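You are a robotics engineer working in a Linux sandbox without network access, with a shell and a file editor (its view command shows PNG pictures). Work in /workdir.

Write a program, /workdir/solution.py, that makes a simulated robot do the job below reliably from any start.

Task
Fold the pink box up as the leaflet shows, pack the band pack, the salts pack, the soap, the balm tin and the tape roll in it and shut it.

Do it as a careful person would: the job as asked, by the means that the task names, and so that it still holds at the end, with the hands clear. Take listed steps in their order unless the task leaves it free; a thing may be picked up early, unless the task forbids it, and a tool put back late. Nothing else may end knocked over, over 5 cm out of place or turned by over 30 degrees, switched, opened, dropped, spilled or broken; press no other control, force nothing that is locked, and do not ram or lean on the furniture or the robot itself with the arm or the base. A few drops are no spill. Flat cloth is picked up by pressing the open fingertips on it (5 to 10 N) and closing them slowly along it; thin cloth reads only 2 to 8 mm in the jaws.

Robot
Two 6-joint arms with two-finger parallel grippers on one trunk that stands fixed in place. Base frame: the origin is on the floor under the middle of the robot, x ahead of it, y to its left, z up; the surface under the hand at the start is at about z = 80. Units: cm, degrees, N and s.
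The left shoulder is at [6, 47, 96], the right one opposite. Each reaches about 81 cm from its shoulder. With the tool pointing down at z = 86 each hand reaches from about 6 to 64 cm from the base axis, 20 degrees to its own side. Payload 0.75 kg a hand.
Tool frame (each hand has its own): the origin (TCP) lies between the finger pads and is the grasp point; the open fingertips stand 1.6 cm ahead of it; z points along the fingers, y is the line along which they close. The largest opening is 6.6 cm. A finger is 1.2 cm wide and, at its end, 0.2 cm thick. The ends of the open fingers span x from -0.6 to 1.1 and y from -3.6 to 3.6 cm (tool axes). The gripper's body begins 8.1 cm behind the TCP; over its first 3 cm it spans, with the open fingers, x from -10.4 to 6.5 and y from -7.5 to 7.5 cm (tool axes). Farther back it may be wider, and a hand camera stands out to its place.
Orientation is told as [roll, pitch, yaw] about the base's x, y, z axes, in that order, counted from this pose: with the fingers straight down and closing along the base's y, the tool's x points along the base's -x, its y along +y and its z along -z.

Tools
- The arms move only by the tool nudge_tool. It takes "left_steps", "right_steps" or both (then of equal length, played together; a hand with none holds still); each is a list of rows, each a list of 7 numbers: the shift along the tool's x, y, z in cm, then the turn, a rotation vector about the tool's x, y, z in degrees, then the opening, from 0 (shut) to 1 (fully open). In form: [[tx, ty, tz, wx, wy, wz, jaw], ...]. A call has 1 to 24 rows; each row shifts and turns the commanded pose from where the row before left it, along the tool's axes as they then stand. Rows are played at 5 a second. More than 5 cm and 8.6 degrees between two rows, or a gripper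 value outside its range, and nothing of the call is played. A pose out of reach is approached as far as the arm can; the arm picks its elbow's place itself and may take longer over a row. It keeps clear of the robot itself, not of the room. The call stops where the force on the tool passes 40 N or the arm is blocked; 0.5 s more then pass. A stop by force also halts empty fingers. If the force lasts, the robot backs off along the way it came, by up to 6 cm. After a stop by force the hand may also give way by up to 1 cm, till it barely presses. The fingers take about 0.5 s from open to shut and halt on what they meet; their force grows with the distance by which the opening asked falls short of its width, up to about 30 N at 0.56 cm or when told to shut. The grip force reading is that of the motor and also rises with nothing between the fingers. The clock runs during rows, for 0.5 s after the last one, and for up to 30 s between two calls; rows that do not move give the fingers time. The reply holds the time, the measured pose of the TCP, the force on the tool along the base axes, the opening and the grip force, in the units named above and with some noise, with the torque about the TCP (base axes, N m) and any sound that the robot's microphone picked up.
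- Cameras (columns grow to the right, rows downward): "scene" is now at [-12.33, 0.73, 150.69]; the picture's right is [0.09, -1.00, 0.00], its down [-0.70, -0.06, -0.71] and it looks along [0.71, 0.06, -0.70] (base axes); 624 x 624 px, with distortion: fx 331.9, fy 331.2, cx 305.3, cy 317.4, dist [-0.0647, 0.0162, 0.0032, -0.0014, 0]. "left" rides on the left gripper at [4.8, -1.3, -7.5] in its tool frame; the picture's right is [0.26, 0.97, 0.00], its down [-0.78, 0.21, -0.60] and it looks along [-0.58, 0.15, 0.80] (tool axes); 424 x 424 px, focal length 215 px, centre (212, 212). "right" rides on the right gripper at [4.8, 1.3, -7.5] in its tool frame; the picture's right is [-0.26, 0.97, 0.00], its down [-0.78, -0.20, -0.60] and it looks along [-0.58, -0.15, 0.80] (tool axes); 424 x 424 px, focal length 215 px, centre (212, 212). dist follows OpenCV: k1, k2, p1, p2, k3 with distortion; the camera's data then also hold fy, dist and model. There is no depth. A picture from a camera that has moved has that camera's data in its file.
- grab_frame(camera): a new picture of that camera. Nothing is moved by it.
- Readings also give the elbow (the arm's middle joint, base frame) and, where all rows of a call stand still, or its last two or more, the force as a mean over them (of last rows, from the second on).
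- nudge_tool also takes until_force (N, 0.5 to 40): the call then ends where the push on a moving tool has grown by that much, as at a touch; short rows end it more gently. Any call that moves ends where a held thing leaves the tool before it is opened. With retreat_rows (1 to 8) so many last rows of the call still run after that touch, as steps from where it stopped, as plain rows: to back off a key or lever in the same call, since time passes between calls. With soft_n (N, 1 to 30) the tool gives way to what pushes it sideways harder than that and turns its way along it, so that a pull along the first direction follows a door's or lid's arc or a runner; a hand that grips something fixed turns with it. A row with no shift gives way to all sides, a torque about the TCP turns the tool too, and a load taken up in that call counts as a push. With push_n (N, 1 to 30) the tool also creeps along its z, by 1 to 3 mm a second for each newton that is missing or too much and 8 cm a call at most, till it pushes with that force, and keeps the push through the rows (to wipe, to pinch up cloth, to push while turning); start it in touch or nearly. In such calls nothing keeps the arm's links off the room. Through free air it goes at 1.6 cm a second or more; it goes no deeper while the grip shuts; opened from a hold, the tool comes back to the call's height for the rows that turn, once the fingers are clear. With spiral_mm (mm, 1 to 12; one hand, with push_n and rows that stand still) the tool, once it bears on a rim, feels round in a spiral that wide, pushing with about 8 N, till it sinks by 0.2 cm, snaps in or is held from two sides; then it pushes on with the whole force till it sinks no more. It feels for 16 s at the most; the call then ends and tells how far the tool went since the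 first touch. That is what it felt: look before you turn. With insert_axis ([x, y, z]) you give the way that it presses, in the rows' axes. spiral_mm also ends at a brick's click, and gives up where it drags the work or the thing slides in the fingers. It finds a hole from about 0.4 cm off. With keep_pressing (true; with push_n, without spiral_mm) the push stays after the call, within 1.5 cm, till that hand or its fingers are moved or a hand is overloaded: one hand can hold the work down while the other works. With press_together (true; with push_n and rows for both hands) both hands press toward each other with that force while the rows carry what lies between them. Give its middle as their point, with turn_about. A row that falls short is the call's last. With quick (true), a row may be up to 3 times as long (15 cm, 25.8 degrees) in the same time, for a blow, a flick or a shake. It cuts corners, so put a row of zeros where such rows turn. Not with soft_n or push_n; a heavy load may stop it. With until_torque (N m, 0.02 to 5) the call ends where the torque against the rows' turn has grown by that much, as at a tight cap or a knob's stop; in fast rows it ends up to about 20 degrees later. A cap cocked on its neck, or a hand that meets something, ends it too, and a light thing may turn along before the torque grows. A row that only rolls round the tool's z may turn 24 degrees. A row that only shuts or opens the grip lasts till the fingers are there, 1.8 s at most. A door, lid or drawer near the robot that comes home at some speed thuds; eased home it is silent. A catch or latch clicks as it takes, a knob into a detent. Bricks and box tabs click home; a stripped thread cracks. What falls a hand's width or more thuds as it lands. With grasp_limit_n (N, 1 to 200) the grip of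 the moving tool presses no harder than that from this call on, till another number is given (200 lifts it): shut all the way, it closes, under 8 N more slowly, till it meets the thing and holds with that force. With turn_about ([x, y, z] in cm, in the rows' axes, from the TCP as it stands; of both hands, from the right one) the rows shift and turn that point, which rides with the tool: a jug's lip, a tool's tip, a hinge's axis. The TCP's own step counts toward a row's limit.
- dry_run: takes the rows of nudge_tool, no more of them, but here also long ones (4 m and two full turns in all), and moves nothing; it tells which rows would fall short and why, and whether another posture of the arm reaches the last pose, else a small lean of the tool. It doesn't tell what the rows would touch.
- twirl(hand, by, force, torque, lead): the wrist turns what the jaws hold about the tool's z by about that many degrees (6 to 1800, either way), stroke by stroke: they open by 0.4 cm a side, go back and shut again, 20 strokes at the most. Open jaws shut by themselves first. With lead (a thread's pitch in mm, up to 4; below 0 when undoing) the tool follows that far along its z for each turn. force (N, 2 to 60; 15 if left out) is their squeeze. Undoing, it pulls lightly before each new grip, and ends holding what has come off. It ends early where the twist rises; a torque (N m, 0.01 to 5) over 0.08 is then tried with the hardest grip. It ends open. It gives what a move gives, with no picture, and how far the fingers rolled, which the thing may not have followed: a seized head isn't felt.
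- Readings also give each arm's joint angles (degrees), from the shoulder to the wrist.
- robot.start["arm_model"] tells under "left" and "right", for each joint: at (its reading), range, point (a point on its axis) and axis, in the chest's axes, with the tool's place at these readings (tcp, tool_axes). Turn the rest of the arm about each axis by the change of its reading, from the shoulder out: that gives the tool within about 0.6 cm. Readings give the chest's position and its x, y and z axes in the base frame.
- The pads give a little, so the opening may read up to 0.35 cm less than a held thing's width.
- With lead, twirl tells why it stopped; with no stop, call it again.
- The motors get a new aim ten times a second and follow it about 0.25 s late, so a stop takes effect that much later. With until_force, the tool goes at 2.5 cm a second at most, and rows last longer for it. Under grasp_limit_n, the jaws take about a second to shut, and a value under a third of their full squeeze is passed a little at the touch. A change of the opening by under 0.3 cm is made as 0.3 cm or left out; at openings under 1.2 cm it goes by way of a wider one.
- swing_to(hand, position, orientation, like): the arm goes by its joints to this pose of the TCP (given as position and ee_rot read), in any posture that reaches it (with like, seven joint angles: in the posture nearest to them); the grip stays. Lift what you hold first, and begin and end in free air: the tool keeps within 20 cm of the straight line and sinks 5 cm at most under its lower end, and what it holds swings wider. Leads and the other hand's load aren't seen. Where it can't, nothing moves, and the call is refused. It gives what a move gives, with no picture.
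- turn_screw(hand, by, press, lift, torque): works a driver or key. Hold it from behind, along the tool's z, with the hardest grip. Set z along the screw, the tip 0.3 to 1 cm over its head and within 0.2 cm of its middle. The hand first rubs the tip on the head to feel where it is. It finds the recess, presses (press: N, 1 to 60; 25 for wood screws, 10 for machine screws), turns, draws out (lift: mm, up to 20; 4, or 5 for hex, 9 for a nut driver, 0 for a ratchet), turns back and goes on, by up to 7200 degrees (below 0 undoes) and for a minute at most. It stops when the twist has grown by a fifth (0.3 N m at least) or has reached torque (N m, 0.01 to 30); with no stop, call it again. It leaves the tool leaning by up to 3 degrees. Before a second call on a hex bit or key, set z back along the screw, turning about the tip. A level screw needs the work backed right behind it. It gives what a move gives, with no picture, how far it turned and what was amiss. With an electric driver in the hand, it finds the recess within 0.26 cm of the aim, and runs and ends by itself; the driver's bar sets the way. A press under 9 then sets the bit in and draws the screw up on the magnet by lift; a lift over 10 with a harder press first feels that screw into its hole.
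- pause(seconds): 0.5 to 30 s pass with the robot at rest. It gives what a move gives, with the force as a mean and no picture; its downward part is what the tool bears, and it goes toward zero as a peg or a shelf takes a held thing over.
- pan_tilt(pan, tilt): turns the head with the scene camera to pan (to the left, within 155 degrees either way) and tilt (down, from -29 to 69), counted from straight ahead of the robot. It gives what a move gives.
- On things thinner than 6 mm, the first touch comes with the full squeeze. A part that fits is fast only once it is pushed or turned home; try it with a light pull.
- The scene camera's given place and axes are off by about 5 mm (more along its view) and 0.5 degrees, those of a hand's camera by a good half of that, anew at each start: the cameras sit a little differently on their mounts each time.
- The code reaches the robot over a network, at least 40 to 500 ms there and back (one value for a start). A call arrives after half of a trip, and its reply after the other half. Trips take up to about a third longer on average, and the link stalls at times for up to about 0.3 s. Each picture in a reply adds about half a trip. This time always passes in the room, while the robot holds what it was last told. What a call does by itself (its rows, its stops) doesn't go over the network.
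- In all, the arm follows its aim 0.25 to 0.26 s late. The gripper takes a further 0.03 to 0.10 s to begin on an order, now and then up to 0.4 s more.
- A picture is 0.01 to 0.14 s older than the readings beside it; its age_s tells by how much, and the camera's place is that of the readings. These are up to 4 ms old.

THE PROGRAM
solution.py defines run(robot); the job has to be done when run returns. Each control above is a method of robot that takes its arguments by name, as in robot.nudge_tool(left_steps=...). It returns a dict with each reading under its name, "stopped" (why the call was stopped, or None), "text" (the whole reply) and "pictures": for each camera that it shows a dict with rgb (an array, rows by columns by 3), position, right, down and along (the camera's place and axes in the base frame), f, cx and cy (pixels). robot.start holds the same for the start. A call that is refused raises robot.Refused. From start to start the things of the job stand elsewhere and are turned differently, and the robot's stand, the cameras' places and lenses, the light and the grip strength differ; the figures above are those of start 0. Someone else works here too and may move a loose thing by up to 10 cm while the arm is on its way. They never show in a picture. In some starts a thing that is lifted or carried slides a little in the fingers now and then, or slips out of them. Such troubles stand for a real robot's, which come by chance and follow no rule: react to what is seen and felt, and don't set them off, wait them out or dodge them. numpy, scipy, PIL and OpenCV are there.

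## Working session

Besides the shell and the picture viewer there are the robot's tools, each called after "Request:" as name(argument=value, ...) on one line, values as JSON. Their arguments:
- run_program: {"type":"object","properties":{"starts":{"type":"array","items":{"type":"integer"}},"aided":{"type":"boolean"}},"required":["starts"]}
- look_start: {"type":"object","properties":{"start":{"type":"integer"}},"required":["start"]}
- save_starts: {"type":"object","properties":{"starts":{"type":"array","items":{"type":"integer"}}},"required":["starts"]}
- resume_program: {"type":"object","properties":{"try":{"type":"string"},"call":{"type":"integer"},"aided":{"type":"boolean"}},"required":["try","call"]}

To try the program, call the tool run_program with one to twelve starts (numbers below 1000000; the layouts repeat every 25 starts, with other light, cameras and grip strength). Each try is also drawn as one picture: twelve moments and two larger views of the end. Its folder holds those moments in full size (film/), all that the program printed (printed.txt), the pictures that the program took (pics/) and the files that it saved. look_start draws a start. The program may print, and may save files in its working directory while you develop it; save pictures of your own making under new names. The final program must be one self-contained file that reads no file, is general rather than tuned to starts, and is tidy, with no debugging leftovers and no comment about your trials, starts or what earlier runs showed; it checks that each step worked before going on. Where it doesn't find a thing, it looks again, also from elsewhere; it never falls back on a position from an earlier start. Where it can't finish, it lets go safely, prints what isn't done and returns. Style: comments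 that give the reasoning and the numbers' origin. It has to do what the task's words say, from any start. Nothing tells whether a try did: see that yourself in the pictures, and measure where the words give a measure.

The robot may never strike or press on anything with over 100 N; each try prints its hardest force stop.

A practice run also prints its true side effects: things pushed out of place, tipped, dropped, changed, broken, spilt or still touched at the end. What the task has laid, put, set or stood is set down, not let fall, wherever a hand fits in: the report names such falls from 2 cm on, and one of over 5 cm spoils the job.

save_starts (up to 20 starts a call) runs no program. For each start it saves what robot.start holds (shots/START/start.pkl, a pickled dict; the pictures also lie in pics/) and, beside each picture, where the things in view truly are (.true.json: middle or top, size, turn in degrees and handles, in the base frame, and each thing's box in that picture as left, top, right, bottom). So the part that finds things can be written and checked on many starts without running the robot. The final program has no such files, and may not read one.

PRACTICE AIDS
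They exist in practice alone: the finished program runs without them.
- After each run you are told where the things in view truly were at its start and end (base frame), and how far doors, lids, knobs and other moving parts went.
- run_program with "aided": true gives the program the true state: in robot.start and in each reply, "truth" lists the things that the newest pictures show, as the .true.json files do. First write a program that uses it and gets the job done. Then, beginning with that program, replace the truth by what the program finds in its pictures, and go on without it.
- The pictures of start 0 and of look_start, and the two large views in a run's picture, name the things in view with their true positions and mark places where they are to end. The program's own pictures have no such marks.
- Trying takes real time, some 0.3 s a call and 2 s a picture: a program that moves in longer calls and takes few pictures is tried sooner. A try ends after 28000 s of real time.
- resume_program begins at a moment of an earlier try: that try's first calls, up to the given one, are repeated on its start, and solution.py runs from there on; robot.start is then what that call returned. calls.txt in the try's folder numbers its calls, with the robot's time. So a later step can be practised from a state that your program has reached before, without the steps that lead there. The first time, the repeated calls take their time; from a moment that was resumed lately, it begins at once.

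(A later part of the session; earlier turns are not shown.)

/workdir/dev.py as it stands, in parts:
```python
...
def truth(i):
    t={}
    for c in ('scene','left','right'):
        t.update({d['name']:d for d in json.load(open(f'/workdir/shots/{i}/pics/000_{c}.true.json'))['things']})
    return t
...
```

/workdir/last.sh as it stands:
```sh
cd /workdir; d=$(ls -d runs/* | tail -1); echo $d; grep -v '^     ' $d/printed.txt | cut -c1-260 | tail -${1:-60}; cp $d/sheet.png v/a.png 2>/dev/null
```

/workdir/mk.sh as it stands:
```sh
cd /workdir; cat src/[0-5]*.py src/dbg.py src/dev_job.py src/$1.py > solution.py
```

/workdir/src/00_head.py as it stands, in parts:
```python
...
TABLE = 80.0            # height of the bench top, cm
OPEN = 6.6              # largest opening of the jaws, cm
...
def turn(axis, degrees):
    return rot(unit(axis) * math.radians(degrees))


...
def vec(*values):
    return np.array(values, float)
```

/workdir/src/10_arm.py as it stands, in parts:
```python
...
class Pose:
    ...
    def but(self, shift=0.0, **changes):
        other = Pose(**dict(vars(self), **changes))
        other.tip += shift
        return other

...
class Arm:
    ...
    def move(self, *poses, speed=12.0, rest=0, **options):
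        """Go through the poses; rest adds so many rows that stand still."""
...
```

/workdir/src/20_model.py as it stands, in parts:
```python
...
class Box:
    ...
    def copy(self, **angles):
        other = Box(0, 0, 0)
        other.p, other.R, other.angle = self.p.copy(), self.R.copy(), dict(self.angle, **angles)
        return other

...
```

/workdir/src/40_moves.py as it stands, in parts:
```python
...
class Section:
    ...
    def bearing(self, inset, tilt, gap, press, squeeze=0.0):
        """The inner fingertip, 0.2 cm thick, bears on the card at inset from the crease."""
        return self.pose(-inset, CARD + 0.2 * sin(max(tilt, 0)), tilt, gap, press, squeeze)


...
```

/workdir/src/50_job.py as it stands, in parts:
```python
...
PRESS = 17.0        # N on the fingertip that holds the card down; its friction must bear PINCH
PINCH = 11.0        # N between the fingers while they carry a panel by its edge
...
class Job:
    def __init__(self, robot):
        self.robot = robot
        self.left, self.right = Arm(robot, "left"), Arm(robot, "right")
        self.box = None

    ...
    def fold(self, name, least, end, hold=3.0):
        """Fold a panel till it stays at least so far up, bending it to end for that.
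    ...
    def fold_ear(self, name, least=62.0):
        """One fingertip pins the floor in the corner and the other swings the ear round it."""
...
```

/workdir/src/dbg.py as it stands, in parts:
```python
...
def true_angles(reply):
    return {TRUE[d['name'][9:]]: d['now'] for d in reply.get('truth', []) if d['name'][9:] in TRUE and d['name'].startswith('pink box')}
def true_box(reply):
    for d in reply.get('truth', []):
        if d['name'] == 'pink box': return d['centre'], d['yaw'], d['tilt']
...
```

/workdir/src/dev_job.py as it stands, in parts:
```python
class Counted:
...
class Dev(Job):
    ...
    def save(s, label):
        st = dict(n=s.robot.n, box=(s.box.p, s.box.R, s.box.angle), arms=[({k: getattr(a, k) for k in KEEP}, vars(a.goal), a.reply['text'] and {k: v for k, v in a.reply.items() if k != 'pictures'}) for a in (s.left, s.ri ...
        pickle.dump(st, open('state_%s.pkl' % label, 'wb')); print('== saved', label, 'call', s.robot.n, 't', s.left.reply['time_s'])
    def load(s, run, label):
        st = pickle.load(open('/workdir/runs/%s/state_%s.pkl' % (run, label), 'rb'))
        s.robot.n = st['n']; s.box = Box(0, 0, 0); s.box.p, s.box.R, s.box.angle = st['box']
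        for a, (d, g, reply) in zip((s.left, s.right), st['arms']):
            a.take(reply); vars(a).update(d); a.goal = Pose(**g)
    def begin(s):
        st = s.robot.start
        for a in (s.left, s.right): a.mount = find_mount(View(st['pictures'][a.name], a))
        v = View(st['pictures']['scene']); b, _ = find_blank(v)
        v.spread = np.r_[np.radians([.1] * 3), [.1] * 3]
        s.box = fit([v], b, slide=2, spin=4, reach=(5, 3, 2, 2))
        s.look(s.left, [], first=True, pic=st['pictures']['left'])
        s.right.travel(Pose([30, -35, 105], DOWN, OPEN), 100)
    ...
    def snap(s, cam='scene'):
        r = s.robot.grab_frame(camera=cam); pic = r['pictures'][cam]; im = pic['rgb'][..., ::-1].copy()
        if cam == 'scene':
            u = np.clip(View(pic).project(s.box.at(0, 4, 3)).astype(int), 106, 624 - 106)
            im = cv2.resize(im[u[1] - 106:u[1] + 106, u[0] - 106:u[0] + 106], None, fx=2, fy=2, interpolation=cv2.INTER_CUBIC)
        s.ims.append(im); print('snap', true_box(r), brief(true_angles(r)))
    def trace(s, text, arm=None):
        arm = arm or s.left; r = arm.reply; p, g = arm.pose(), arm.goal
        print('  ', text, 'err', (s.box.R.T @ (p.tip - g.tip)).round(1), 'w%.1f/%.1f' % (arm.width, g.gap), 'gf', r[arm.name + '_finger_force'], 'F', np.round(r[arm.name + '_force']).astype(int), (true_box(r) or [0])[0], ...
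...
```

```bash
cd /workdir; cat src/40_moves.py src/50_job.py src/dev_job.py src/x5.py src/dbg.py
```

```text
# ---------------------------------------------------------------- ways to fold a crease

def sin(degrees):
    return math.sin(math.radians(degrees))


def cos(degrees):
    return math.cos(math.radians(degrees))


def heading(degrees):
    return vec(cos(degrees), sin(degrees))


def ramp(a, b, rows):
    """From one pose to another in so many rows."""
    return [a.toward(b, (i + 1) / rows) for i in range(rows)]


class Section:
    """Hand poses in an upright plane: u runs from the origin along out, v up from the bench.

    The fingers close in that plane. side (+1 or -1) says on which side of it the hand's
    camera is, and lean tips the hand out of it, about the line between the fingertips.
    """

    def __init__(self, origin, out, side=1, lean=0.0):
        self.origin, self.out = vec(*origin[:2], TABLE), unit(out * vec(1, 1, 0))
        self.axis = np.cross(self.out, Z)
        x = side * self.axis
        self.R = turn(self.out, lean) @ np.array([x, np.cross(-Z, x), -Z]).T

    def pose(self, u, v, tilt, gap, press=0.0, squeeze=0.0):
        """The inner fingertip is at (u, v); a positive tilt lifts the outer one."""
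        T = turn(self.axis, tilt)
        tip = self.origin + u * self.out + v * Z + gap / 2 * (T @ self.out)
        return Pose(tip, T @ self.R, gap, press, squeeze)

    def bearing(self, inset, tilt, gap, press, squeeze=0.0):
        """The inner fingertip, 0.2 cm thick, bears on the card at inset from the crease."""
        return self.pose(-inset, CARD + 0.2 * sin(max(tilt, 0)), tilt, gap, press, squeeze)


def stroke_path(length, inset, start, end, tilt):
    """Tilt and opening of the hand, step by step, as it folds a panel from start to end.

    The inner fingertip holds the card down and the outer finger has the panel's edge.
    While the panel is within 45 degrees of the closing line, the pad's friction (about
    0.85) locks the edge on the finger, and only tilting the hand carries it up. After
    that the edge slides, and closing the jaws does the rest. Past 55 degrees of tilt
    the gripper's body would near the bench, so a flat panel takes several strokes.
    """
    def edge(angle):
        return vec(inset + length * cos(angle), length * sin(angle) - CARD / 2)

    depth = edge(start) @ vec(-sin(tilt), cos(tilt))        # of the edge, up the finger
    steps, sliding = [], False
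    for angle in np.append(np.arange(start, end - 3, 7.0), end):
        e = edge(angle)
        if not sliding:
            tilt = math.degrees(math.atan2(e[1], e[0]) - math.asin(depth / np.linalg.norm(e)))
            sliding = angle - tilt > 45
            if tilt > 55:
                break
        else:
            tilt = max(tilt, min(tilt + 5, 40.0))
        if length * sin(angle - tilt) > inset * sin(tilt) and angle - tilt > 90:
            # The fingertip has taken over from the finger's face and pushes on the panel.
            gap = (inset * sin(angle) + CARD) / sin(angle - tilt)
            if inset * cos(tilt) + length * cos(angle - tilt) < 0.1:
                break                                       # the edge has met the inner finger
        else:
            gap = e @ vec(cos(tilt), sin(tilt)) + CARD / 2 * sin(angle - tilt)
        steps.append((tilt, gap, sliding))
    return steps


def front_profile(wall, inner, reach):
    """Points of the front wall's outer face in its section: (u, v) of the wall's top, of
    the inner wall's top, and of the inner wall at reach from its top.

    wall and inner are the directions of the two walls; the strip between them halves the turn.
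    """
    top = vec(0, CARD / 2) + WALL * heading(wall)
    strip = (wall + inner) / 2
    knee = top + (TOP_Y - INNER_Y) * heading(strip)
    return [point + CARD / 2 * heading(normal - 90) for point, normal in (
        (top, wall), (knee, strip), (knee + reach * heading(inner), inner))]
# ---------------------------------------------------------------- the job

PRESS = 17.0        # N on the fingertip that holds the card down; its friction must bear PINCH
PINCH = 11.0        # N between the fingers while they carry a panel by its edge
CLEAR = TABLE + 9   # fingertips this high pass over every wall but the upright lid


class Job:
    def __init__(self, robot):
        self.robot = robot
        self.left, self.right = Arm(robot, "left"), Arm(robot, "right")
        self.box = None

    # ------------------------------------------------------------ folding

    def across(self, name, side=1, lean=0.0, beyond=0.0):
        """The section through the middle of a crease, or of a line so far beyond it."""
        panel = PANELS[name]
        R, t = self.box.frames()[panel.parent]
        middle = panel.pivot + beyond * panel.out
        if name.startswith("wing"):
            middle[1] = 22.2        # the wing's edge is straight only from 18.3 to 26.1
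        return Section(R @ middle + t, R @ panel.out, side, lean)

    def grasp_for(self, name, tilts):
        """Side and lean with which the arm gets through the tilts at its ease."""
        def merit(grasp):
            section = self.across(name, *grasp)
            ease = self.left.ease([section.bearing(1.5, t, 6.0, 0) for t in tilts])
            return min(ease, 8) - abs(grasp[1]) / 5 + ease / 100
        return max(((side, lean) for side in (1, -1) for lean in (0, 14, -14, 24, -24)), key=merit)

    def stroke(self, section, length, start, end, inset, hold, flat):
        """One pinch of a panel between its edge and the card inside its crease."""
        arm = self.left
        # On a flat panel the outer fingertip has to reach down past the card's 0.3 cm.
        tilt = -3.0 if flat else 1.0
        inset = min(inset, OPEN - 0.55 - length * cos(start) - CARD / 2 * sin(start))
        steps = stroke_path(length, inset, start, end, tilt)
        arm.move(section.pose(-inset, 6.5, tilt, OPEN), section.pose(-inset, 1.1, tilt, OPEN))
        if start < 20:
            arm.settle(0.12, 2)
        down = section.bearing(inset, tilt, OPEN, PRESS)
        arm.move(*ramp(arm.goal, down, 3))
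        spare = 0.0
        if not steps[0][2]:
            # The inner finger draws the blank against the outer one; the jaws tell how far.
            arm.move(section.bearing(inset, tilt, steps[0][1], PRESS, OPEN), rest=4,
                     grasp_limit_n=PINCH)
            now = arm.pose()
            spare = float(np.clip(now.gap - steps[0][1], -1, 0.5))
            section.origin += section.out * float(
                np.clip((now.tip - section.origin) @ section.out - now.gap / 2 + inset, -1, 1))
            arm.goal = section.bearing(inset, tilt, steps[0][1] + spare, PRESS, 0.7)
        path = [section.bearing(inset, t, gap + (0 if sliding else spare), PRESS,
                                0.1 if sliding else 0.7) for t, gap, sliding in steps[1:]]
        arm.move(*ramp(arm.goal, path[0], 3), *path[1:], speed=6, grasp_limit_n=PINCH)
        if hold:
            arm.wait(hold)
        self.trace("stroke")
        # Unload first: jaws that open while tilted drive the lower finger into the bench.
        tilt, gap = steps[-1][0], arm.width
        arm.move(*ramp(arm.goal, section.bearing(inset, tilt, gap, 2), 2),
                 section.pose(-inset, 0.6, 0.8 * tilt, min(OPEN, gap + 2)),
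                 section.pose(-inset, 0.8, 0.5 * tilt, min(OPEN, gap + 4)),
                 section.pose(-inset, 1.5, 0.2 * tilt, OPEN), section.pose(-inset, 7.5, 0, OPEN))

    def fold(self, name, least, end, hold=3.0):
        """Fold a panel till it stays at least so far up, bending it to end for that.

        The card keeps about 0.55 of a fold, and 0.6 of one that is held for some seconds.
        """
        arm = self.left
        crease, hinges, beyond, lead, inset = name, [name], 0.0, 0.0, None
        length = PANELS[name].length
        if name == "inner":         # the two creases of the wall's top act as one between them
            crease, hinges, beyond, length, inset = "top", ["top", "inner"], 0.33, 5.1, 4.0
        elif name == "front":       # the bent top of the wall serves as its edge
            length, lead, inset = 5.5, 5.0, 2.0
        grasp = self.grasp_for(crease, range(-3, 58, 10))
        arm.travel(self.across(crease, *grasp, beyond).pose(-2, 7.5, 0, OPEN), CLEAR)
        for _ in range(9):
            self.look(arm, hinges)
            angle = max(0.0, sum(self.box.angle[h] for h in hinges))
            if angle >= least:
                return
            self.stroke(self.across(crease, *grasp, beyond), length, angle + lead, end + lead,
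                        inset or length + 0.2, hold if angle > 22 else 0, angle < 5)
        raise Trouble("the %s panel would not fold" % name)

    def fold_ear(self, name, least=62.0):
        """One fingertip pins the floor in the corner and the other swings the ear round it."""
        arm = self.left
        sx, sy = (1 if name[-1] == "+" else -1), (1 if name.startswith("back") else -1)

        def path(side):
            along, inward = self.box.R @ vec(0, -sy, 0), self.box.R @ vec(-sx, 0, 0)
            # The ear ends on the pinning finger, 150 degrees round.
            pin = self.box.at(sx * HALF_X, sy * EAR_Y) + 3.0 * along + 1.7 * inward
            return [Section(pin, -cos(a) * along - sin(a) * inward, side).bearing(0, 5, gap, 10)
                    for a, gap in ((48, 6.4), (30, 6.2), (10, 5.6), (-10, 4.9), (-28, 3.8),
                                   (-42, 2.6), (-54, 1.4), (-60, 0.4))]

        side = max((1, -1), key=lambda s: arm.ease(path(s)))
        for attempt in range(4):
            arm.travel(path(side)[0].but(7 * Z, press=0), TABLE + 7)
            self.look(arm, [name])
            poses = path(side)
            arm.move(poses[0].but(0.8 * Z, press=0))
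            arm.move(*ramp(arm.goal, poses[0], 2), *poses[1:], speed=6, rest=5, grasp_limit_n=PINCH)
            self.trace("ear")
            arm.move(*[p.but(press=6) for p in poses[-2:-5:-1]], poses[-4].but(0.6 * Z, press=0),
                     poses[-4].but(7 * Z, press=0))
            arm.grip(OPEN)
            self.look(arm, [name])
            if self.box.angle[name] >= least:
                return
        raise Trouble("the %s would not fold" % name)

    def roll_front(self):
        """The fingers cage the half-raised front wall and roll its inner wall over the ears."""
        arm = self.left
        side, lean = self.grasp_for("front", (-15, 0))
        arm.travel(self.across("front", side).pose(-1, 10, -15, OPEN), TABLE + 10)
        self.look(arm, ["front"])
        section = self.across("front", side)
        start = self.box.angle["front"]

        def cage(wall, inner, tilt, press, slack=0.0):
            *corners, touch = front_profile(wall, inner, 3.8)
            gap = max((corner - touch) @ heading(tilt) for corner in corners)
            return section.pose(*touch, tilt, min(OPEN, gap + slack), press)

        first = cage(start, start + self.box.angle["top"] + self.box.angle["inner"], -15, 0, 3)
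        arm.move(first.but(1.0 * Z))
        arm.move(first, cage(start, 167, -15, 5, 0.8), speed=5)
        self.trace("on ears")
        for step in ((55, 174, -15, 6), (65, 181, -14, 6), (75, 191, -11, 6), (85, 205, -7, 5),
                     (90, 225, -3, 3), (90, 242, 0, 2), (90, 256, 0, 0), (90, 270, 0, 0)):
            if step[0] > start:
                arm.move(cage(*step), speed=4, grasp_limit_n=20)
                self.trace("roll %d %d" % step[:2])
        arm.move(arm.goal.but(squeeze=1), rest=5)
        self.trace("squeezed")
        arm.move(arm.goal.but(gap=3, squeeze=0))
        arm.move(arm.goal.but(7 * Z))
        arm.grip(OPEN)
        self.look(arm, ["front"])

    def drag(self, x, y, yaw):
        """Slide the blank, with both fingertips pressed on its floor."""
        arm = self.left
        arm.travel(Pose(self.box.at(0, 0, 7), self.box.R @ DOWN, OPEN), TABLE + 7)
        self.look(arm, [])
        start = Pose(self.box.at(0, 0, CARD), self.box.R @ DOWN, OPEN, 8)
        arm.move(start.but(0.8 * Z, press=0))
        arm.move(*ramp(arm.goal, start, 2), start.but(tip=vec(x, y, TABLE + CARD), R=turn(Z, yaw) @ DOWN), speed=5)
        self.trace("dragged")
        arm.move(arm.goal.but(7 * Z, press=0))
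        self.box = Box(x, y, yaw)


class Counted:
    def __init__(s, robot, n=0): s._r = robot; s.n = n; s.start = robot.start; s.Refused = robot.Refused; s.last = robot.start
    def __getattr__(s, k):
        f = getattr(s._r, k)
        def g(**kw):
            r = f(**kw); s.n += 1; s.last = r
            if r.get('stopped'): print('   STOP', s.n, r['stopped'][:110])
            if r.get('sound'): print('   SOUND', s.n, r['sound'])
            if 'out of reach' in r['text']: print('   REACH', s.n)
            return r
        return g
KEEP = ('command', 'q_command', 'learnt', 'twist', 'offset', 'mount', 'q')
class Dev(Job):
    def __init__(s, robot):
        super().__init__(Counted(robot)); s.ims = []; s.log = []
    def save(s, label):
        st = dict(n=s.robot.n, box=(s.box.p, s.box.R, s.box.angle), arms=[({k: getattr(a, k) for k in KEEP}, vars(a.goal), a.reply['text'] and {k: v for k, v in a.reply.items() if k != 'pictures'}) for a in (s.left, s.right)])
        pickle.dump(st, open('state_%s.pkl' % label, 'wb')); print('== saved', label, 'call', s.robot.n, 't', s.left.reply['time_s'])
    def load(s, run, label):
        st = pickle.load(open('/workdir/runs/%s/state_%s.pkl' % (run, label), 'rb'))
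        s.robot.n = st['n']; s.box = Box(0, 0, 0); s.box.p, s.box.R, s.box.angle = st['box']
        for a, (d, g, reply) in zip((s.left, s.right), st['arms']):
            a.take(reply); vars(a).update(d); a.goal = Pose(**g)
    def begin(s):
        st = s.robot.start
        for a in (s.left, s.right): a.mount = find_mount(View(st['pictures'][a.name], a))
        v = View(st['pictures']['scene']); b, _ = find_blank(v)
        v.spread = np.r_[np.radians([.1] * 3), [.1] * 3]
        s.box = fit([v], b, slide=2, spin=4, reach=(5, 3, 2, 2))
        s.look(s.left, [], first=True, pic=st['pictures']['left'])
        s.right.travel(Pose([30, -35, 105], DOWN, OPEN), 100)
    def look(s, arm, hinges, first=False, pic=None):
        tr = {}; tb = None; before = dict(s.box.angle)
        if pic is None:
            r = s.robot.grab_frame(camera=arm.name); pic = r['pictures'][arm.name]
            tr = true_angles(r); tb = true_box(r); s.box.angle.update(tr)
        v = View(pic, arm); v.spread = np.r_[np.radians([4 if first else 1.5] * 3), [.3] * 3]
        s.log.append(dict(pic=pic, reply={k: x for k, x in arm.reply.items() if k != 'pictures'}, arm=arm.name, cal=(arm.twist, arm.offset, arm.mount), p=s.box.p, R=s.box.R, before=before, true=dict(s.box.angle), tb=tb, hinges=hinges))
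        s.box = fit([v], s.box, None, slide=1.5, spin=3, reach=(30, 20, 12, 7, 4, 2.5, 2.5))
        if s.box.quality > .5:
            arm.twist = rot(v.correction()[0]) @ arm.twist; arm.offset = v.pivot - arm.read_p; arm.goal = arm.pose().but(gap=arm.goal.gap)
        print('look', s.robot.n, 'q%.2f' % s.box.quality, s.box.count, 'tw', np.degrees(rotvec(arm.twist)).round(1), 'box', s.box.p[:2].round(1), '%.1f' % s.box.yaw, tb and (tb[0][:2], tb[1]), ' '.join('%s=%.0f' % (h, s.box.angle[h]) for h in hinges))
        s.ims.append(draw(v, s.box, 1.0, str(s.robot.n)))
    def snap(s, cam='scene'):
        r = s.robot.grab_frame(camera=cam); pic = r['pictures'][cam]; im = pic['rgb'][..., ::-1].copy()
        if cam == 'scene':
            u = np.clip(View(pic).project(s.box.at(0, 4, 3)).astype(int), 106, 624 - 106)
            im = cv2.resize(im[u[1] - 106:u[1] + 106, u[0] - 106:u[0] + 106], None, fx=2, fy=2, interpolation=cv2.INTER_CUBIC)
        s.ims.append(im); print('snap', true_box(r), brief(true_angles(r)))
    def trace(s, text, arm=None):
        arm = arm or s.left; r = arm.reply; p, g = arm.pose(), arm.goal
        print('  ', text, 'err', (s.box.R.T @ (p.tip - g.tip)).round(1), 'w%.1f/%.1f' % (arm.width, g.gap), 'gf', r[arm.name + '_finger_force'], 'F', np.round(r[arm.name + '_force']).astype(int), (true_box(r) or [0])[0], brief({k: v for k, v in true_angles(r).items() if abs(v - s.box.angle[k]) > 2}, 0))
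    def end(s, n=4):
        ims = s.ims[-12:]
        while len(ims) % n: ims.append(ims[0] * 0)
        if ims: cv2.imwrite('sheet.png', np.vstack([np.hstack(ims[i:i + n]) for i in range(0, len(ims), n)]))
        pickle.dump(s.log, open('log.pkl', 'wb'))
        print(' ' * 2500)
def run(robot):
    J = Dev(robot)
    try: script(J)
    except Exception:
        import traceback; print(traceback.format_exc()[-900:])
    finally: J.end()
def script(J):
    J.begin(); J.drag(45, 27, 0); J.save('drag')
    J.fold('side+', 76, 155); J.fold('side-', 76, 155); J.snap(); J.save('sides')
    for e in ('front ear+', 'back ear+', 'back ear-', 'front ear-'): J.fold_ear(e)
    J.snap(); J.save('ears')
import pickle, time
np.set_printoptions(precision=2, suppress=True, linewidth=220)
def draw(view, box, k=1.5, text=''):
    im = cv2.resize(view.rgb[..., ::-1].copy(), None, fx=k, fy=k, interpolation=cv2.INTER_CUBIC)
    if box is not None:
        e = Edges(view, box)
        if len(e.uv):
            v, known = e.response(np.array([-1., 0, 1]))
            for uv, c, val, kn in zip(e.uv, e.crease, v.max(1), known[:, 1]):
                col = (128, 128, 128) if not kn else (0, 0, 255) if val < .3 else (255, 100, 0) if c else (0, 200, 0)
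                cv2.circle(im, tuple(int(round(x * 8)) for x in (uv + .5) * k - .5), 12, col, -1, cv2.LINE_AA, 3)
    for i, t in enumerate(text.split('\n')):
        cv2.putText(im, t, (3, 14 + 15 * i), 0, .45, (0, 0, 0), 3); cv2.putText(im, t, (3, 14 + 15 * i), 0, .45, (0, 255, 255), 1)
    return im
TRUE = {'left side': 'side-', 'right side': 'side+', 'left front ear': 'front ear-', 'right front ear': 'front ear+', 'left back ear': 'back ear-', 'right back ear': 'back ear+',
        'front wall': 'front', 'wall top': 'top', 'inner wall': 'inner', 'back wall': 'back', 'lid': 'lid', 'lid flap': 'flap', 'left lid wing': 'wing-', 'right lid wing': 'wing+'}
def true_angles(reply):
    return {TRUE[d['name'][9:]]: d['now'] for d in reply.get('truth', []) if d['name'][9:] in TRUE and d['name'].startswith('pink box')}
def true_box(reply):
    for d in reply.get('truth', []):
        if d['name'] == 'pink box': return d['centre'], d['yaw'], d['tilt']
def brief(a, least=1.5): return ' '.join('%s=%.0f' % (k.replace(' ear', 'E'), v) for k, v in a.items() if abs(v) >= least)
```

View /workdir/start0/pics/000_scene.png

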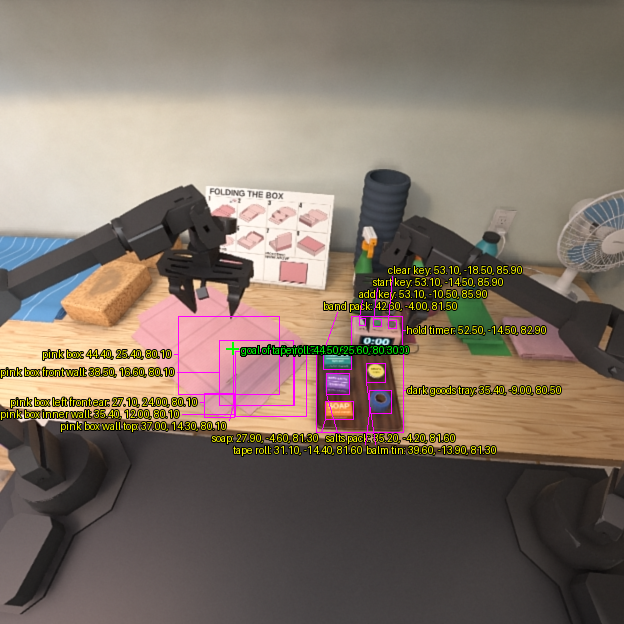

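```bash
cd /workdir; cat dev.py; cat lay.py | head -40; python3 -c "
import json
d=json.load(open('shots/0/pics/000_scene.true.json'))
for t in (d if isinstance(d,list) else d.get('things',d)): print(str(t)[:330])
"
```

```text
# offline helpers
import glob,pickle,json,sys
for f in sorted(glob.glob('/workdir/src/[0-5]*.py')): exec(compile(open(f).read(),f,'exec'))
exec(open('/workdir/src/dbg.py').read())
def truth(i):
    t={}
    for c in ('scene','left','right'):
        t.update({d['name']:d for d in json.load(open(f'/workdir/shots/{i}/pics/000_{c}.true.json'))['things']})
    return t
class Fake:
    def __init__(s,start): s.start=start
def tile(ims,n,path='/workdir/v/a.png'):
    H=max(i.shape[0] for i in ims);W=max(i.shape[1] for i in ims)
    ims=[np.pad(i,((0,H-i.shape[0]),(0,W-i.shape[1]),(0,0))) for i in ims]
    while len(ims)%n: ims.append(ims[0]*0)
    cv2.imwrite(path,np.vstack([np.hstack(ims[i:i+n]) for i in range(0,len(ims),n)]))
exec(open('dev.py').read())
names={}
for i in range(25):
    for k,v in truth(i).items():
        if not k.startswith('pink box'): names.setdefault(k,[]).append(i)
print({k:len(v) for k,v in names.items()})
ims=[]
for i in range(25):
    st=pickle.load(open(f'shots/{i}/start.pkl','rb')); v=View(st['pictures']['scene'])
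    k=2.6; xs,ys=np.arange(95,10,-1/k),np.arange(95,-45,-1/k)
    im,seen=v.from_above(v.rgb,xs,ys,80); im=np.ascontiguousarray((im*seen[...,None]).transpose(1,0,2)[...,::-1])
    b=truth(i)['pink box']; B=Box(44,max(26,b['centre'][1]),0)
    for P in PANELS.values():
        c=np.array([B.at(*q)[:2] for q in P.outline]); cv2.polylines(im,[np.c_[(95-c[:,1])*k,(95-c[:,0])*k].astype(np.int32)],True,(0,255,0),1)
    cv2.putText(im,str(i),(3,14),0,.5,(0,255,255),2); ims.append(im)
tile(ims,5)
{'name': 'pink box', 'centre': [44.4, 25.4, 80.1], 'size': [22.3, 16.3, 0.3], 'yaw': -34.0, 'tilt': 0, 'foot_top_z': [80.0, 80.3], 'box': [178, 316, 279, 394]}
{'name': 'band pack', 'centre': [42.6, -4.0, 81.5], 'size': [7.0, 4.0, 2.2], 'yaw': -84.0, 'tilt': 0, 'foot_top_z': [80.4, 82.6], 'box': [323, 352, 351, 369]}
{'name': 'pink box inside', 'top': [44.5, 25.6, 80.3], 'size': [19.6, 12.6], 'yaw': -34.0}
{'name': 'salts pack', 'centre': [35.2, -4.2, 81.6], 'size': [5.6, 4.0, 2.4], 'yaw': -91.0, 'tilt': 0, 'foot_top_z': [80.4, 82.8], 'box': [326, 373, 349, 394]}
{'name': 'soap', 'centre': [27.9, -4.6, 81.3], 'size': [6.2, 3.6, 1.9], 'yaw': -85.0, 'tilt': 0, 'foot_top_z': [80.4, 82.3], 'box': [325, 401, 353, 419]}
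{'name': 'balm tin', 'centre': [39.6, -13.9, 81.3], 'size': [4.4, 4.4, 1.9], 'yaw': -87.0, 'tilt': 0, 'foot_top_z': [80.4, 82.3], 'box': [366, 363, 385, 382]}
{'name': 'tape roll', 'centre': [31.1, -14.4, 81.6], 'size': [4.7, 4.5, 2.5], 'yaw': -87.0, 'tilt': 0, 'foot_top_z': [80.4, 82.9], 'box': [369, 390, 391, 413]}
{'name': 'dark goods tray', 'centre': [35.4, -9.0, 80.5], 'size': [20.0, 23.0, 1.0], 'yaw': -87.0, 'tilt': 0, 'foot_top_z': [80.0, 81.0], 'box': [316, 349, 403, 432]}
{'name': 'add key', 'centre': [53.1, -10.5, 85.9], 'moves': 'slides', 'axis': [0.0, 0.0, -1.0], 'now': -0.0, 'shut_open': [0.0, 0.2], 'box': [359, 318, 365, 325]}
{'name': 'start key', 'centre': [53.1, -14.5, 85.9], 'moves': 'slides', 'axis': [0.0, 0.0, -1.0], 'now': -0.0, 'shut_open': [0.0, 0.2], 'box': [373, 319, 381, 326]}
{'name': 'clear key', 'centre': [53.1, -18.5, 85.9], 'moves': 'slides', 'axis': [0.0, 0.0, -1.0], 'now': -0.0, 'shut_open': [0.0, 0.2], 'box': [388, 320, 396, 328]}
{'name': 'hold timer', 'centre': [52.5, -14.5, 82.9], 'size': [13.0, 7.0, 5.8], 'yaw': -90.0, 'tilt': 0, 'foot_top_z': [80.0, 85.8], 'box': [351, 316, 402, 348]}
{'name': 'pink box left front ear', 'centre': [27.1, 24.0, 80.1], 'handles': [[26.7, 21.6, 80.1]], 'moves': 'turns', 'axis': [-0.83, 0.55, 0.0], 'pivot': [28.7, 26.5, 80.1], 'now': -0.0, 'shut_open': [90.0, 0.0], 'box': [204, 393, 234, 417]}
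{'name': 'pink box wall top', 'centre': [37.0, 14.3, 80.1], 'moves': 'turns', 'axis': [-0.83, 0.55, 0.0], 'pivot': [37.2, 14.6, 80.1], 'now': -0.0, 'shut_open': [90.0, 0.0], 'box': [233, 349, 294, 405]}
{'name': 'pink box front wall', 'centre': [38.5, 16.6, 80.1], 'moves': 'turns', 'axis': [-0.83, 0.55, 0.0], 'pivot': [39.9, 18.6, 80.1], 'now': -0.0, 'shut_open': [90.0, 0.0], 'box': [219, 340, 293, 405]}
{'name': 'pink box inner wall', 'centre': [35.4, 12.0, 80.1], 'handles': [[34.5, 10.6, 80.1]], 'moves': 'turns', 'axis': [-0.83, 0.55, 0.0], 'pivot': [36.8, 14.0, 80.1], 'now': -0.0, 'shut_open': [90.0, 0.0], 'box': [235, 351, 306, 416]}
```

```bash
cd /workdir; python3 - <<'E'
import re
s=open('src/dev_job.py').read()
s=s.replace("tr = true_angles(r); tb = true_box(r); s.box.angle.update(tr)\n","tr = true_angles(r); tb = true_box(r); s.box.angle.update(tr)\n            guess = s.box.p.copy(), s.box.R.copy()\n            if tb: s.box.p, s.box.R = vec(*tb[0][:2], TABLE), turn(Z, tb[1])\n")
s=s.replace("tr = {}; tb = None; before = dict(s.box.angle)","tr = {}; tb = None; before = dict(s.box.angle); guess = s.box.p.copy(), s.box.R.copy()")
s=s.replace("p=s.box.p, R=s.box.R, before","p=guess[0], R=guess[1], before")
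s=s.replace("slide=1.5, spin=3, reach=(30, 20, 12, 7, 4, 2.5, 2.5))","slide=1.5 if first else .3, spin=3 if first else .6, reach=(30, 20, 12, 7, 4, 2.5, 2.5))")
open('src/dev_job.py','w').write(s)
E
cat > src/x5.py <<'E'
def script(J):
    J.begin()
    J.fold('side-', 76, 155); J.save('side-'); J.fold('side+', 76, 155); J.snap(); J.save('sides')
    for e in ('front ear+', 'back ear+', 'back ear-', 'front ear-'): J.fold_ear(e)
    J.snap(); J.save('ears')
E
sh mk.sh x5; python3 - <<'E'
exec(open('/workdir/dev.py').read())
for i in range(25):
    t=truth(i); b=t['pink box']; tr=t['dark goods tray']
    print(i,b['centre'][:2],b['yaw'],'tray',tr['centre'][:2],tr['yaw'])
E
```

```text
0 [44.4, 25.4] -34.0 tray [35.4, -9.0] -87.0
1 [46.9, 27.0] 32.0 tray [36.0, -4.0] -90.0
2 [44.6, 24.4] 1.0 tray [46.0, -9.0] -90.0
3 [44.5, 36.3] -7.0 tray [41.0, 1.0] -90.0
4 [51.1, 28.3] -13.0 tray [45.4, -3.4] -90.0
5 [41.3, 26.7] 3.0 tray [36.0, -9.0] -90.0
6 [40.3, 20.1] -32.0 tray [33.5, -19.9] -9.0
7 [56.6, 33.2] 8.0 tray [46.0, 1.0] -90.0
8 [45.3, 22.3] 6.0 tray [35.3, -11.1] 176.0
9 [45.3, 28.3] 7.0 tray [34.1, -5.6] -1.0
10 [48.8, 10.9] -8.0 tray [39.6, -20.9] -90.0
11 [42.4, 19.7] 20.0 tray [36.0, -14.0] -90.0
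12 [37.5, 15.6] -12.0 tray [35.8, -19.6] -91.0
13 [41.4, 32.0] 8.0 tray [41.0, -4.0] -90.0
14 [48.3, 23.1] -30.0 tray [44.7, -10.3] -90.0
15 [45.1, 36.5] -1.0 tray [44.8, 1.2] -88.0
16 [49.6, 24.3] -3.0 tray [41.0, -9.0] -90.0
17 [43.5, 21.1] 21.0 tray [40.3, -13.5] -92.0
18 [45.0, 18.4] 6.0 tray [39.7, -19.7] 7.0
19 [45.1, 25.2] 14.0 tray [36.0, -9.0] -90.0Traceback (most recent call last):
  File "<stdin>", line 3, in <module>
KeyError: 'dark goods tray'
```

Request:
run_program(starts=[16], aided=true)

```text
start 16: the program ran to its end; ended at 91 s after 50 calls; force stops 5, the hardest at 47 N; side effects: none; picture: runs/016_start16/film.png
truly, at the start (base frame, cm): pink box middle [49.6, 24.3, 80.1], turned -3.0 degrees; band pack middle [48.5, -4.4, 81.5], turned -87.0 degrees; pink box inside top [49.6, 24.5, 80.3], turned -3.0 degrees; salts pack middle [41.1, -4.2, 81.6], turned -94.0 degrees; soap middle [33.8, -4.3, 81.3], turned -88.0 degrees; balm tin middle [45.0, -14.2, 81.3], turned -90.0 degrees; tape roll middle [36.5, -14.2, 81.6], turned -90.0 degrees; dark goods tray middle [41.0, -9.0, 80.5], turned -90.0 degrees; add key middle [58.1, -10.5, 85.9], slid to -0.0 (shut 0.0, open 0.2); start key middle [58.1, -14.5, 85.9], slid to -0.0 (shut 0.0, open 0.2); pink box left front ear middle [35.4, 14.3, 80.1], turned to -0.0 degrees (shut 90.0, open 0.0); pink box left side middle [36.0, 25.0, 80.1], turned to 0.0 degrees (shut 90.0, open 0.0); clear key middle [58.1, -18.5, 85.9], slid to -0.0 (shut 0.0, open 0.2); hold timer middle [57.5, -14.5, 82.9], turned -90.0 degrees; pink box left back ear middle [36.6, 35.6, 80.1], turned to 0.0 degrees (shut 90.0, open 0.0); strap ring middle [54.7, -24.5, 80.2], turned 0.0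 degrees
truly, at the end (base frame, cm): pink box middle [53.3, 22.6, 80.2], turned -1.0 degrees; band pack middle [48.5, -4.4, 81.5], turned -87.0 degrees; pink box inside top [53.3, 22.7, 80.3], turned -1.0 degrees; salts pack middle [41.1, -4.2, 81.6], turned -94.0 degrees; soap middle [33.8, -4.3, 81.3], turned -88.0 degrees; balm tin middle [45.0, -14.2, 81.3], turned -90.0 degrees; tape roll middle [36.5, -14.2, 81.6], turned -90.0 degrees; pink box left side middle [41.6, 22.7, 82.6], turned to 77.3 degrees (shut 90.0, open 0.0); pink box left back ear middle [41.6, 33.3, 82.5], turned to -1.1 degrees (shut 90.0, open 0.0); pink box left front ear middle [41.4, 12.0, 82.5], turned to -1.1 degrees (shut 90.0, open 0.0); pink box back wall middle [53.4, 33.2, 80.2], turned to 0.0 degrees (shut 90.0, open 0.0); pink box front wall middle [53.1, 11.9, 80.2], turned to 0.1 degrees (shut 90.0, open 0.0); pink box left lid wing middle [40.9, 43.8, 80.2], turned to 0.1 degrees (shut 90.0, open 0.0); pink box wall top middle [53.1, 9.2, 80.2], turned to -0.0 degrees (shut 90.0, open 0.0); pink box inner wall middle [53.0, 6.4, 80.2], turned to -0.0 degrees (shut 90.0, open 0.0); middle bench drawer middle [50.0, 25.0, 66.8], slid to 0.0 (shut 0.0, open 36.0)
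truly, parts that move: add key slides from 0 (shut) to 2 (open) mm: -0 at the start, -0 to -0 on the way, -0 at the end; start key slides from 0 (shut) to 2 (open) mm: -0 at the start, -0 to -0 on the way, -0 at the end; pink box left front ear turns from 90 (shut) to 0 (open) degrees: -0 at the start, -1.1 to 0.4 on the way, -1.1 at the end; pink box left side turns from 90 (shut) to 0 (open) degrees: 0 at the start, 0 to 134.7 on the way, 77.3 at the end; clear key slides from 0 (shut) to 2 (open) mm: -0 at the start, -0 to -0 on the way, -0 at the end; pink box left back ear turns from 90 (shut) to 0 (open) degrees: 0 at the start, -1.1 to 0 on the way, -1.1 at the end; pink box front wall turns from 90 (shut) to 0 (open) degrees: -0 at the start, -0 to 0.4 on the way, 0.1 at the end; pink box wall top turns from 90 (shut) to 0 (open) degrees: -0 at the start, -0 to -0 on the way, -0 at the end
```

```bash
cd /workdir; sh last.sh
```

```text
runs/016_start16
look 0 q0.91 312 tw [-1.5  1.3  1.8] box [50.3 24.1] -4.1 None 
look 3 q0.91 129 tw [-1.9  1.4  4. ] box [49.6 24.3] -3.4 ([49.6, 24.3], -3.0) side-=0
   STOP 8 stopped in row 2 (left hand): the force on the tool passed its limit at 47 N (the readings are from after the 
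   stroke err [ 0.2  0.4 -0.4] w4.7/5.6 gf 0.1 F [-17   7  22] [49.5, 24.3, 80.1] 
look 11 q0.92 109 tw [-2.   1.5  4.3] box [50.1 23.9] -4.1 ([50.1, 23.9], -4.0) side-=0
   STOP 16 stopped in row 2 (left hand): the force on the tool passed its limit at 47 N (the readings are from after the 
   stroke err [ 0.4  0.4 -0.4] w4.5/5.6 gf 0.1 F [-17   6  24] [50.0, 23.9, 80.1] 
look 19 q0.95 113 tw [-2.   1.4  4.5] box [50.6 23.5] -4.1 ([50.6, 23.5], -4.0) side-=0
   STOP 22 stopped in row 2 (left hand): the force on the tool passed its limit at 46 N (the readings are from after the 
   stroke err [ 0.4  0.4 -0.4] w4.6/5.6 gf 0.0 F [-17   7  25] [50.6, 23.5, 80.1] 
look 25 q0.96 119 tw [-2.1  1.5  4.5] box [50.6 23.4] -4.0 ([50.6, 23.4], -4.0) side-=0
   stroke err [ 0.4  0.3 -0.3] w4.8/5.3 gf 0.0 F [-18   7  26] [50.6, 23.3, 80.1] 
look 31 q0.97 117 tw [-2.1  1.5  4.4] box [51.  23.1] -4.0 ([51.0, 23.1], -4.0) side-=1
   STOP 34 stopped in row 5 (left hand): the force on the tool passed its limit at 46 N (the readings are from after the 
   STOP 35 stopped in row 12 (left hand): the force on the tool passed its limit at 40 N (the readings are from after the
   stroke err [0. 0. 0.] w4.9/5.1 gf 9.7 F [10 -3  5] [51.3, 23.1, 80.1] side-=50
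look 37 q0.89 105 tw [-2.1  1.6  4.4] box [51.4 23. ] -3.0 ([51.4, 23.0], -3.0) side-=22
   stroke err [ 0.4  0.3 -0.1] w4.5/4.7 gf 9.2 F [-17   8  26] [51.9, 23.0, 80.1] side-=84
look 43 q0.84 96 tw [-2.3  1.6  4.8] box [52.3 22.9] -1.1 ([52.3, 22.8], -1.0) side-=42
   stroke err [ 0.3  0.4 -0. ] w1.5/1.6 gf 0.0 F [-16   6  24] [52.4, 22.8, 80.1] side-=135
look 50 q0.90 92 tw [-2.2  1.6  4.4] box [53.3 22.6] -0.9 ([53.3, 22.6], -1.0) side-=77
== saved side- call 50 t 91.2
Traceback (most recent call last):
  File "solution.py", line 1052, in run
    try: script(J)
  File "solution.py", line 1058, in script
    J.fold('side-', 76, 155); J.save('side-'); J.fold('side+', 76, 155); J.snap(); J.save('sides')
  File "solution.py", line 886, in fold
    arm.travel(self.across(crease, *grasp, beyond).pose(-2, 7.5, 0, OPEN), CLEAR)
    ~~~~~~~~~~^^^^^^^^^^^^^^^^^^^^^^^^^^^^^^^^^^^^^^^^^^^^^^^^^^^^^^^^^^^^^^^^^^^
  File "solution.py", line 246, in travel
    raise Trouble("a pose is out of the %s arm's reach" % self.name)
<run_path>.Trouble: a pose is out of the left arm's reach
```

```bash
cd /workdir; cat src/x4.py | head -70; cat runs/016_start16/calls.txt | head -12 | cut -c1-400
```

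```text
def run(robot):
    L = Lab(robot); a = L.left
    L.right.move(Pose([30, -35, 108], DOWN, OPEN), speed=25)
    out = []
    for yaw in (0, 90):
        R = turn(Z, -20) @ turn(X, -35) @ turn(Y, -20) @ turn(Z, -yaw) @ DOWN
        a.move(Pose([16, 2, 118], R, 5), speed=15); a.settle()
        pic = robot.grab_frame(camera='scene')['pictures']['scene']
        out.append((pic, a.pose().tip, a.pose().R, a.width))
    for g in (6.6, 3, 0):
        a.grip(g); out.append((robot.grab_frame(camera='left')['pictures']['left'], a.pose().tip, a.pose().R, a.width))
    pickle.dump(out, open('fingers.pkl', 'wb'))
1 2.9 s nudge_tool
2 6.9 s nudge_tool
3 7.0 s grab_frame
4 8.6 s nudge_tool
5 9.4 s nudge_tool
6 10.4 s nudge_tool
7 11.6 s nudge_tool
8 12.6 s nudge_tool
9 15.6 s nudge_tool
10 18.9 s nudge_tool
11 19.0 s grab_frame
12 20.6 s nudge_tool
```

```bash
cd /workdir; python3 - <<'E'
s=open('src/dev_job.py').read()
s=s.replace("        super().__init__(Counted(robot)); s.ims = []; s.log = []\n","""        super().__init__(Counted(robot)); s.ims = []; s.log = []; s.verbose = False
        for a in (s.left, s.right):
            def mv(*p, _a=a, _m=a.move, **k):
                r = _m(*p, **k)
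                if s.verbose: s.trace('mv%d P%.0f lead%s' % (s.robot.n, _a.goal.press, np.degrees(_a.q_command - _a.q).round(1)), _a)
                return r
            a.move = mv
""")
s=s.replace("(true_box(r) or [0])[0]","(true_box(r) or [[0]])[0][:2]")
open('src/dev_job.py','w').write(s)
s=open('src/50_job.py').read()
s=s.replace("""            arm.move(section.bearing(inset, tilt, steps[0][1], PRESS, OPEN), rest=4,
                     grasp_limit_n=PINCH)
""","""            arm.move(down.but(squeeze=OPEN), rest=4, grasp_limit_n=PINCH)
""")
open('src/50_job.py','w').write(s)
E
cat > src/x6.py <<'E'
def script(J):
    J.begin(); J.verbose = True
    J.fold('side-', 30, 155)
E
sh mk.sh x6
```

```text
(no output)
```

Request:
run_program(starts=[16], aided=true)

```text
start 16: the program ran to its end; ended at 74 s after 41 calls; force stops 4, the hardest at 46 N; side effects: none; picture: runs/017_start16/film.png
truly, at the start (base frame, cm): pink box middle [49.6, 24.3, 80.1], turned -3.0 degrees; band pack middle [48.5, -4.4, 81.5], turned -87.0 degrees; pink box inside top [49.6, 24.5, 80.3], turned -3.0 degrees; salts pack middle [41.1, -4.2, 81.6], turned -94.0 degrees; soap middle [33.8, -4.3, 81.3], turned -88.0 degrees; balm tin middle [45.0, -14.2, 81.3], turned -90.0 degrees; tape roll middle [36.5, -14.2, 81.6], turned -90.0 degrees; dark goods tray middle [41.0, -9.0, 80.5], turned -90.0 degrees; add key middle [58.1, -10.5, 85.9], slid to -0.0 (shut 0.0, open 0.2); start key middle [58.1, -14.5, 85.9], slid to -0.0 (shut 0.0, open 0.2); pink box left front ear middle [35.4, 14.3, 80.1], turned to -0.0 degrees (shut 90.0, open 0.0); pink box left side middle [36.0, 25.0, 80.1], turned to 0.0 degrees (shut 90.0, open 0.0); clear key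 middle [58.1, -18.5, 85.9], slid to -0.0 (shut 0.0, open 0.2); hold timer middle [57.5, -14.5, 82.9], turned -90.0 degrees; pink box left back ear middle [36.6, 35.6, 80.1], turned to 0.0 degrees (shut 90.0, open 0.0); strap ring middle [54.7, -24.5, 80.2], turned 0.0 degrees
truly, at the end (base frame, cm): pink box middle [52.3, 22.5, 80.2], turned -3.0 degrees; band pack middle [48.5, -4.4, 81.5], turned -87.0 degrees; pink box inside top [52.3, 22.7, 80.3], turned -3.0 degrees; salts pack middle [41.1, -4.2, 81.6], turned -94.0 degrees; soap middle [33.8, -4.3, 81.3], turned -88.0 degrees; balm tin middle [45.0, -14.2, 81.3], turned -90.0 degrees; tape roll middle [36.5, -14.2, 81.6], turned -90.0 degrees; pink box left side middle [39.2, 23.2, 81.6], turned to 35.3 degrees (shut 90.0, open 0.0); pink box left back ear middle [39.7, 33.8, 81.6], turned to 0.1 degrees (shut 90.0, open 0.0); pink box left front ear middle [38.6, 12.5, 81.6], turned to 0.3 degrees (shut 90.0, open 0.0); pink box back wall middle [52.9, 33.1, 80.2], turned to -0.1 degrees (shut 90.0, open 0.0); pink box front wall middle [51.8, 11.9, 80.2], turned to 0.2 degrees (shut 90.0, open 0.0); pink box left lid wing middle [40.8, 44.2, 80.2], turned to 0.0 degrees (shut 90.0, open 0.0); pink box wall top middle [51.6, 9.1, 80.2], turned to -0.0 degrees (shut 90.0, open 0.0); pink box inner wall middle [51.5, 6.4, 80.2], turned to -0.0 degrees (shut 90.0, open 0.0); middle bench drawer middle [50.0, 25.0, 66.8], slid to 0.0 (shut 0.0, open 36.0)
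truly, parts that move: add key slides from 0 (shut) to 2 (open) mm: -0 at the start, -0 to -0 on the way, -0 at the end; start key slides from 0 (shut) to 2 (open) mm: -0 at the start, -0 to -0 on the way, -0 at the end; pink box left front ear turns from 90 (shut) to 0 (open) degrees: -0 at the start, -0 to 0.3 on the way, 0.3 at the end; pink box left side turns from 90 (shut) to 0 (open) degrees: 0 at the start, 0 to 74.1 on the way, 35.3 at the end; clear key slides from 0 (shut) to 2 (open) mm: -0 at the start, -0 to -0 on the way, -0 at the end; pink box left back ear turns from 90 (shut) to 0 (open) degrees: 0 at the start, 0 to 0.1 on the way, 0.1 at the end; pink box front wall turns from 90 (shut) to 0 (open) degrees: -0 at the start, -0 to 0.3 on the way, 0.2 at the end; pink box wall top turns from 90 (shut) to 0 (open) degrees: -0 at the start, -0 to -0 on the way, -0 at the end
```

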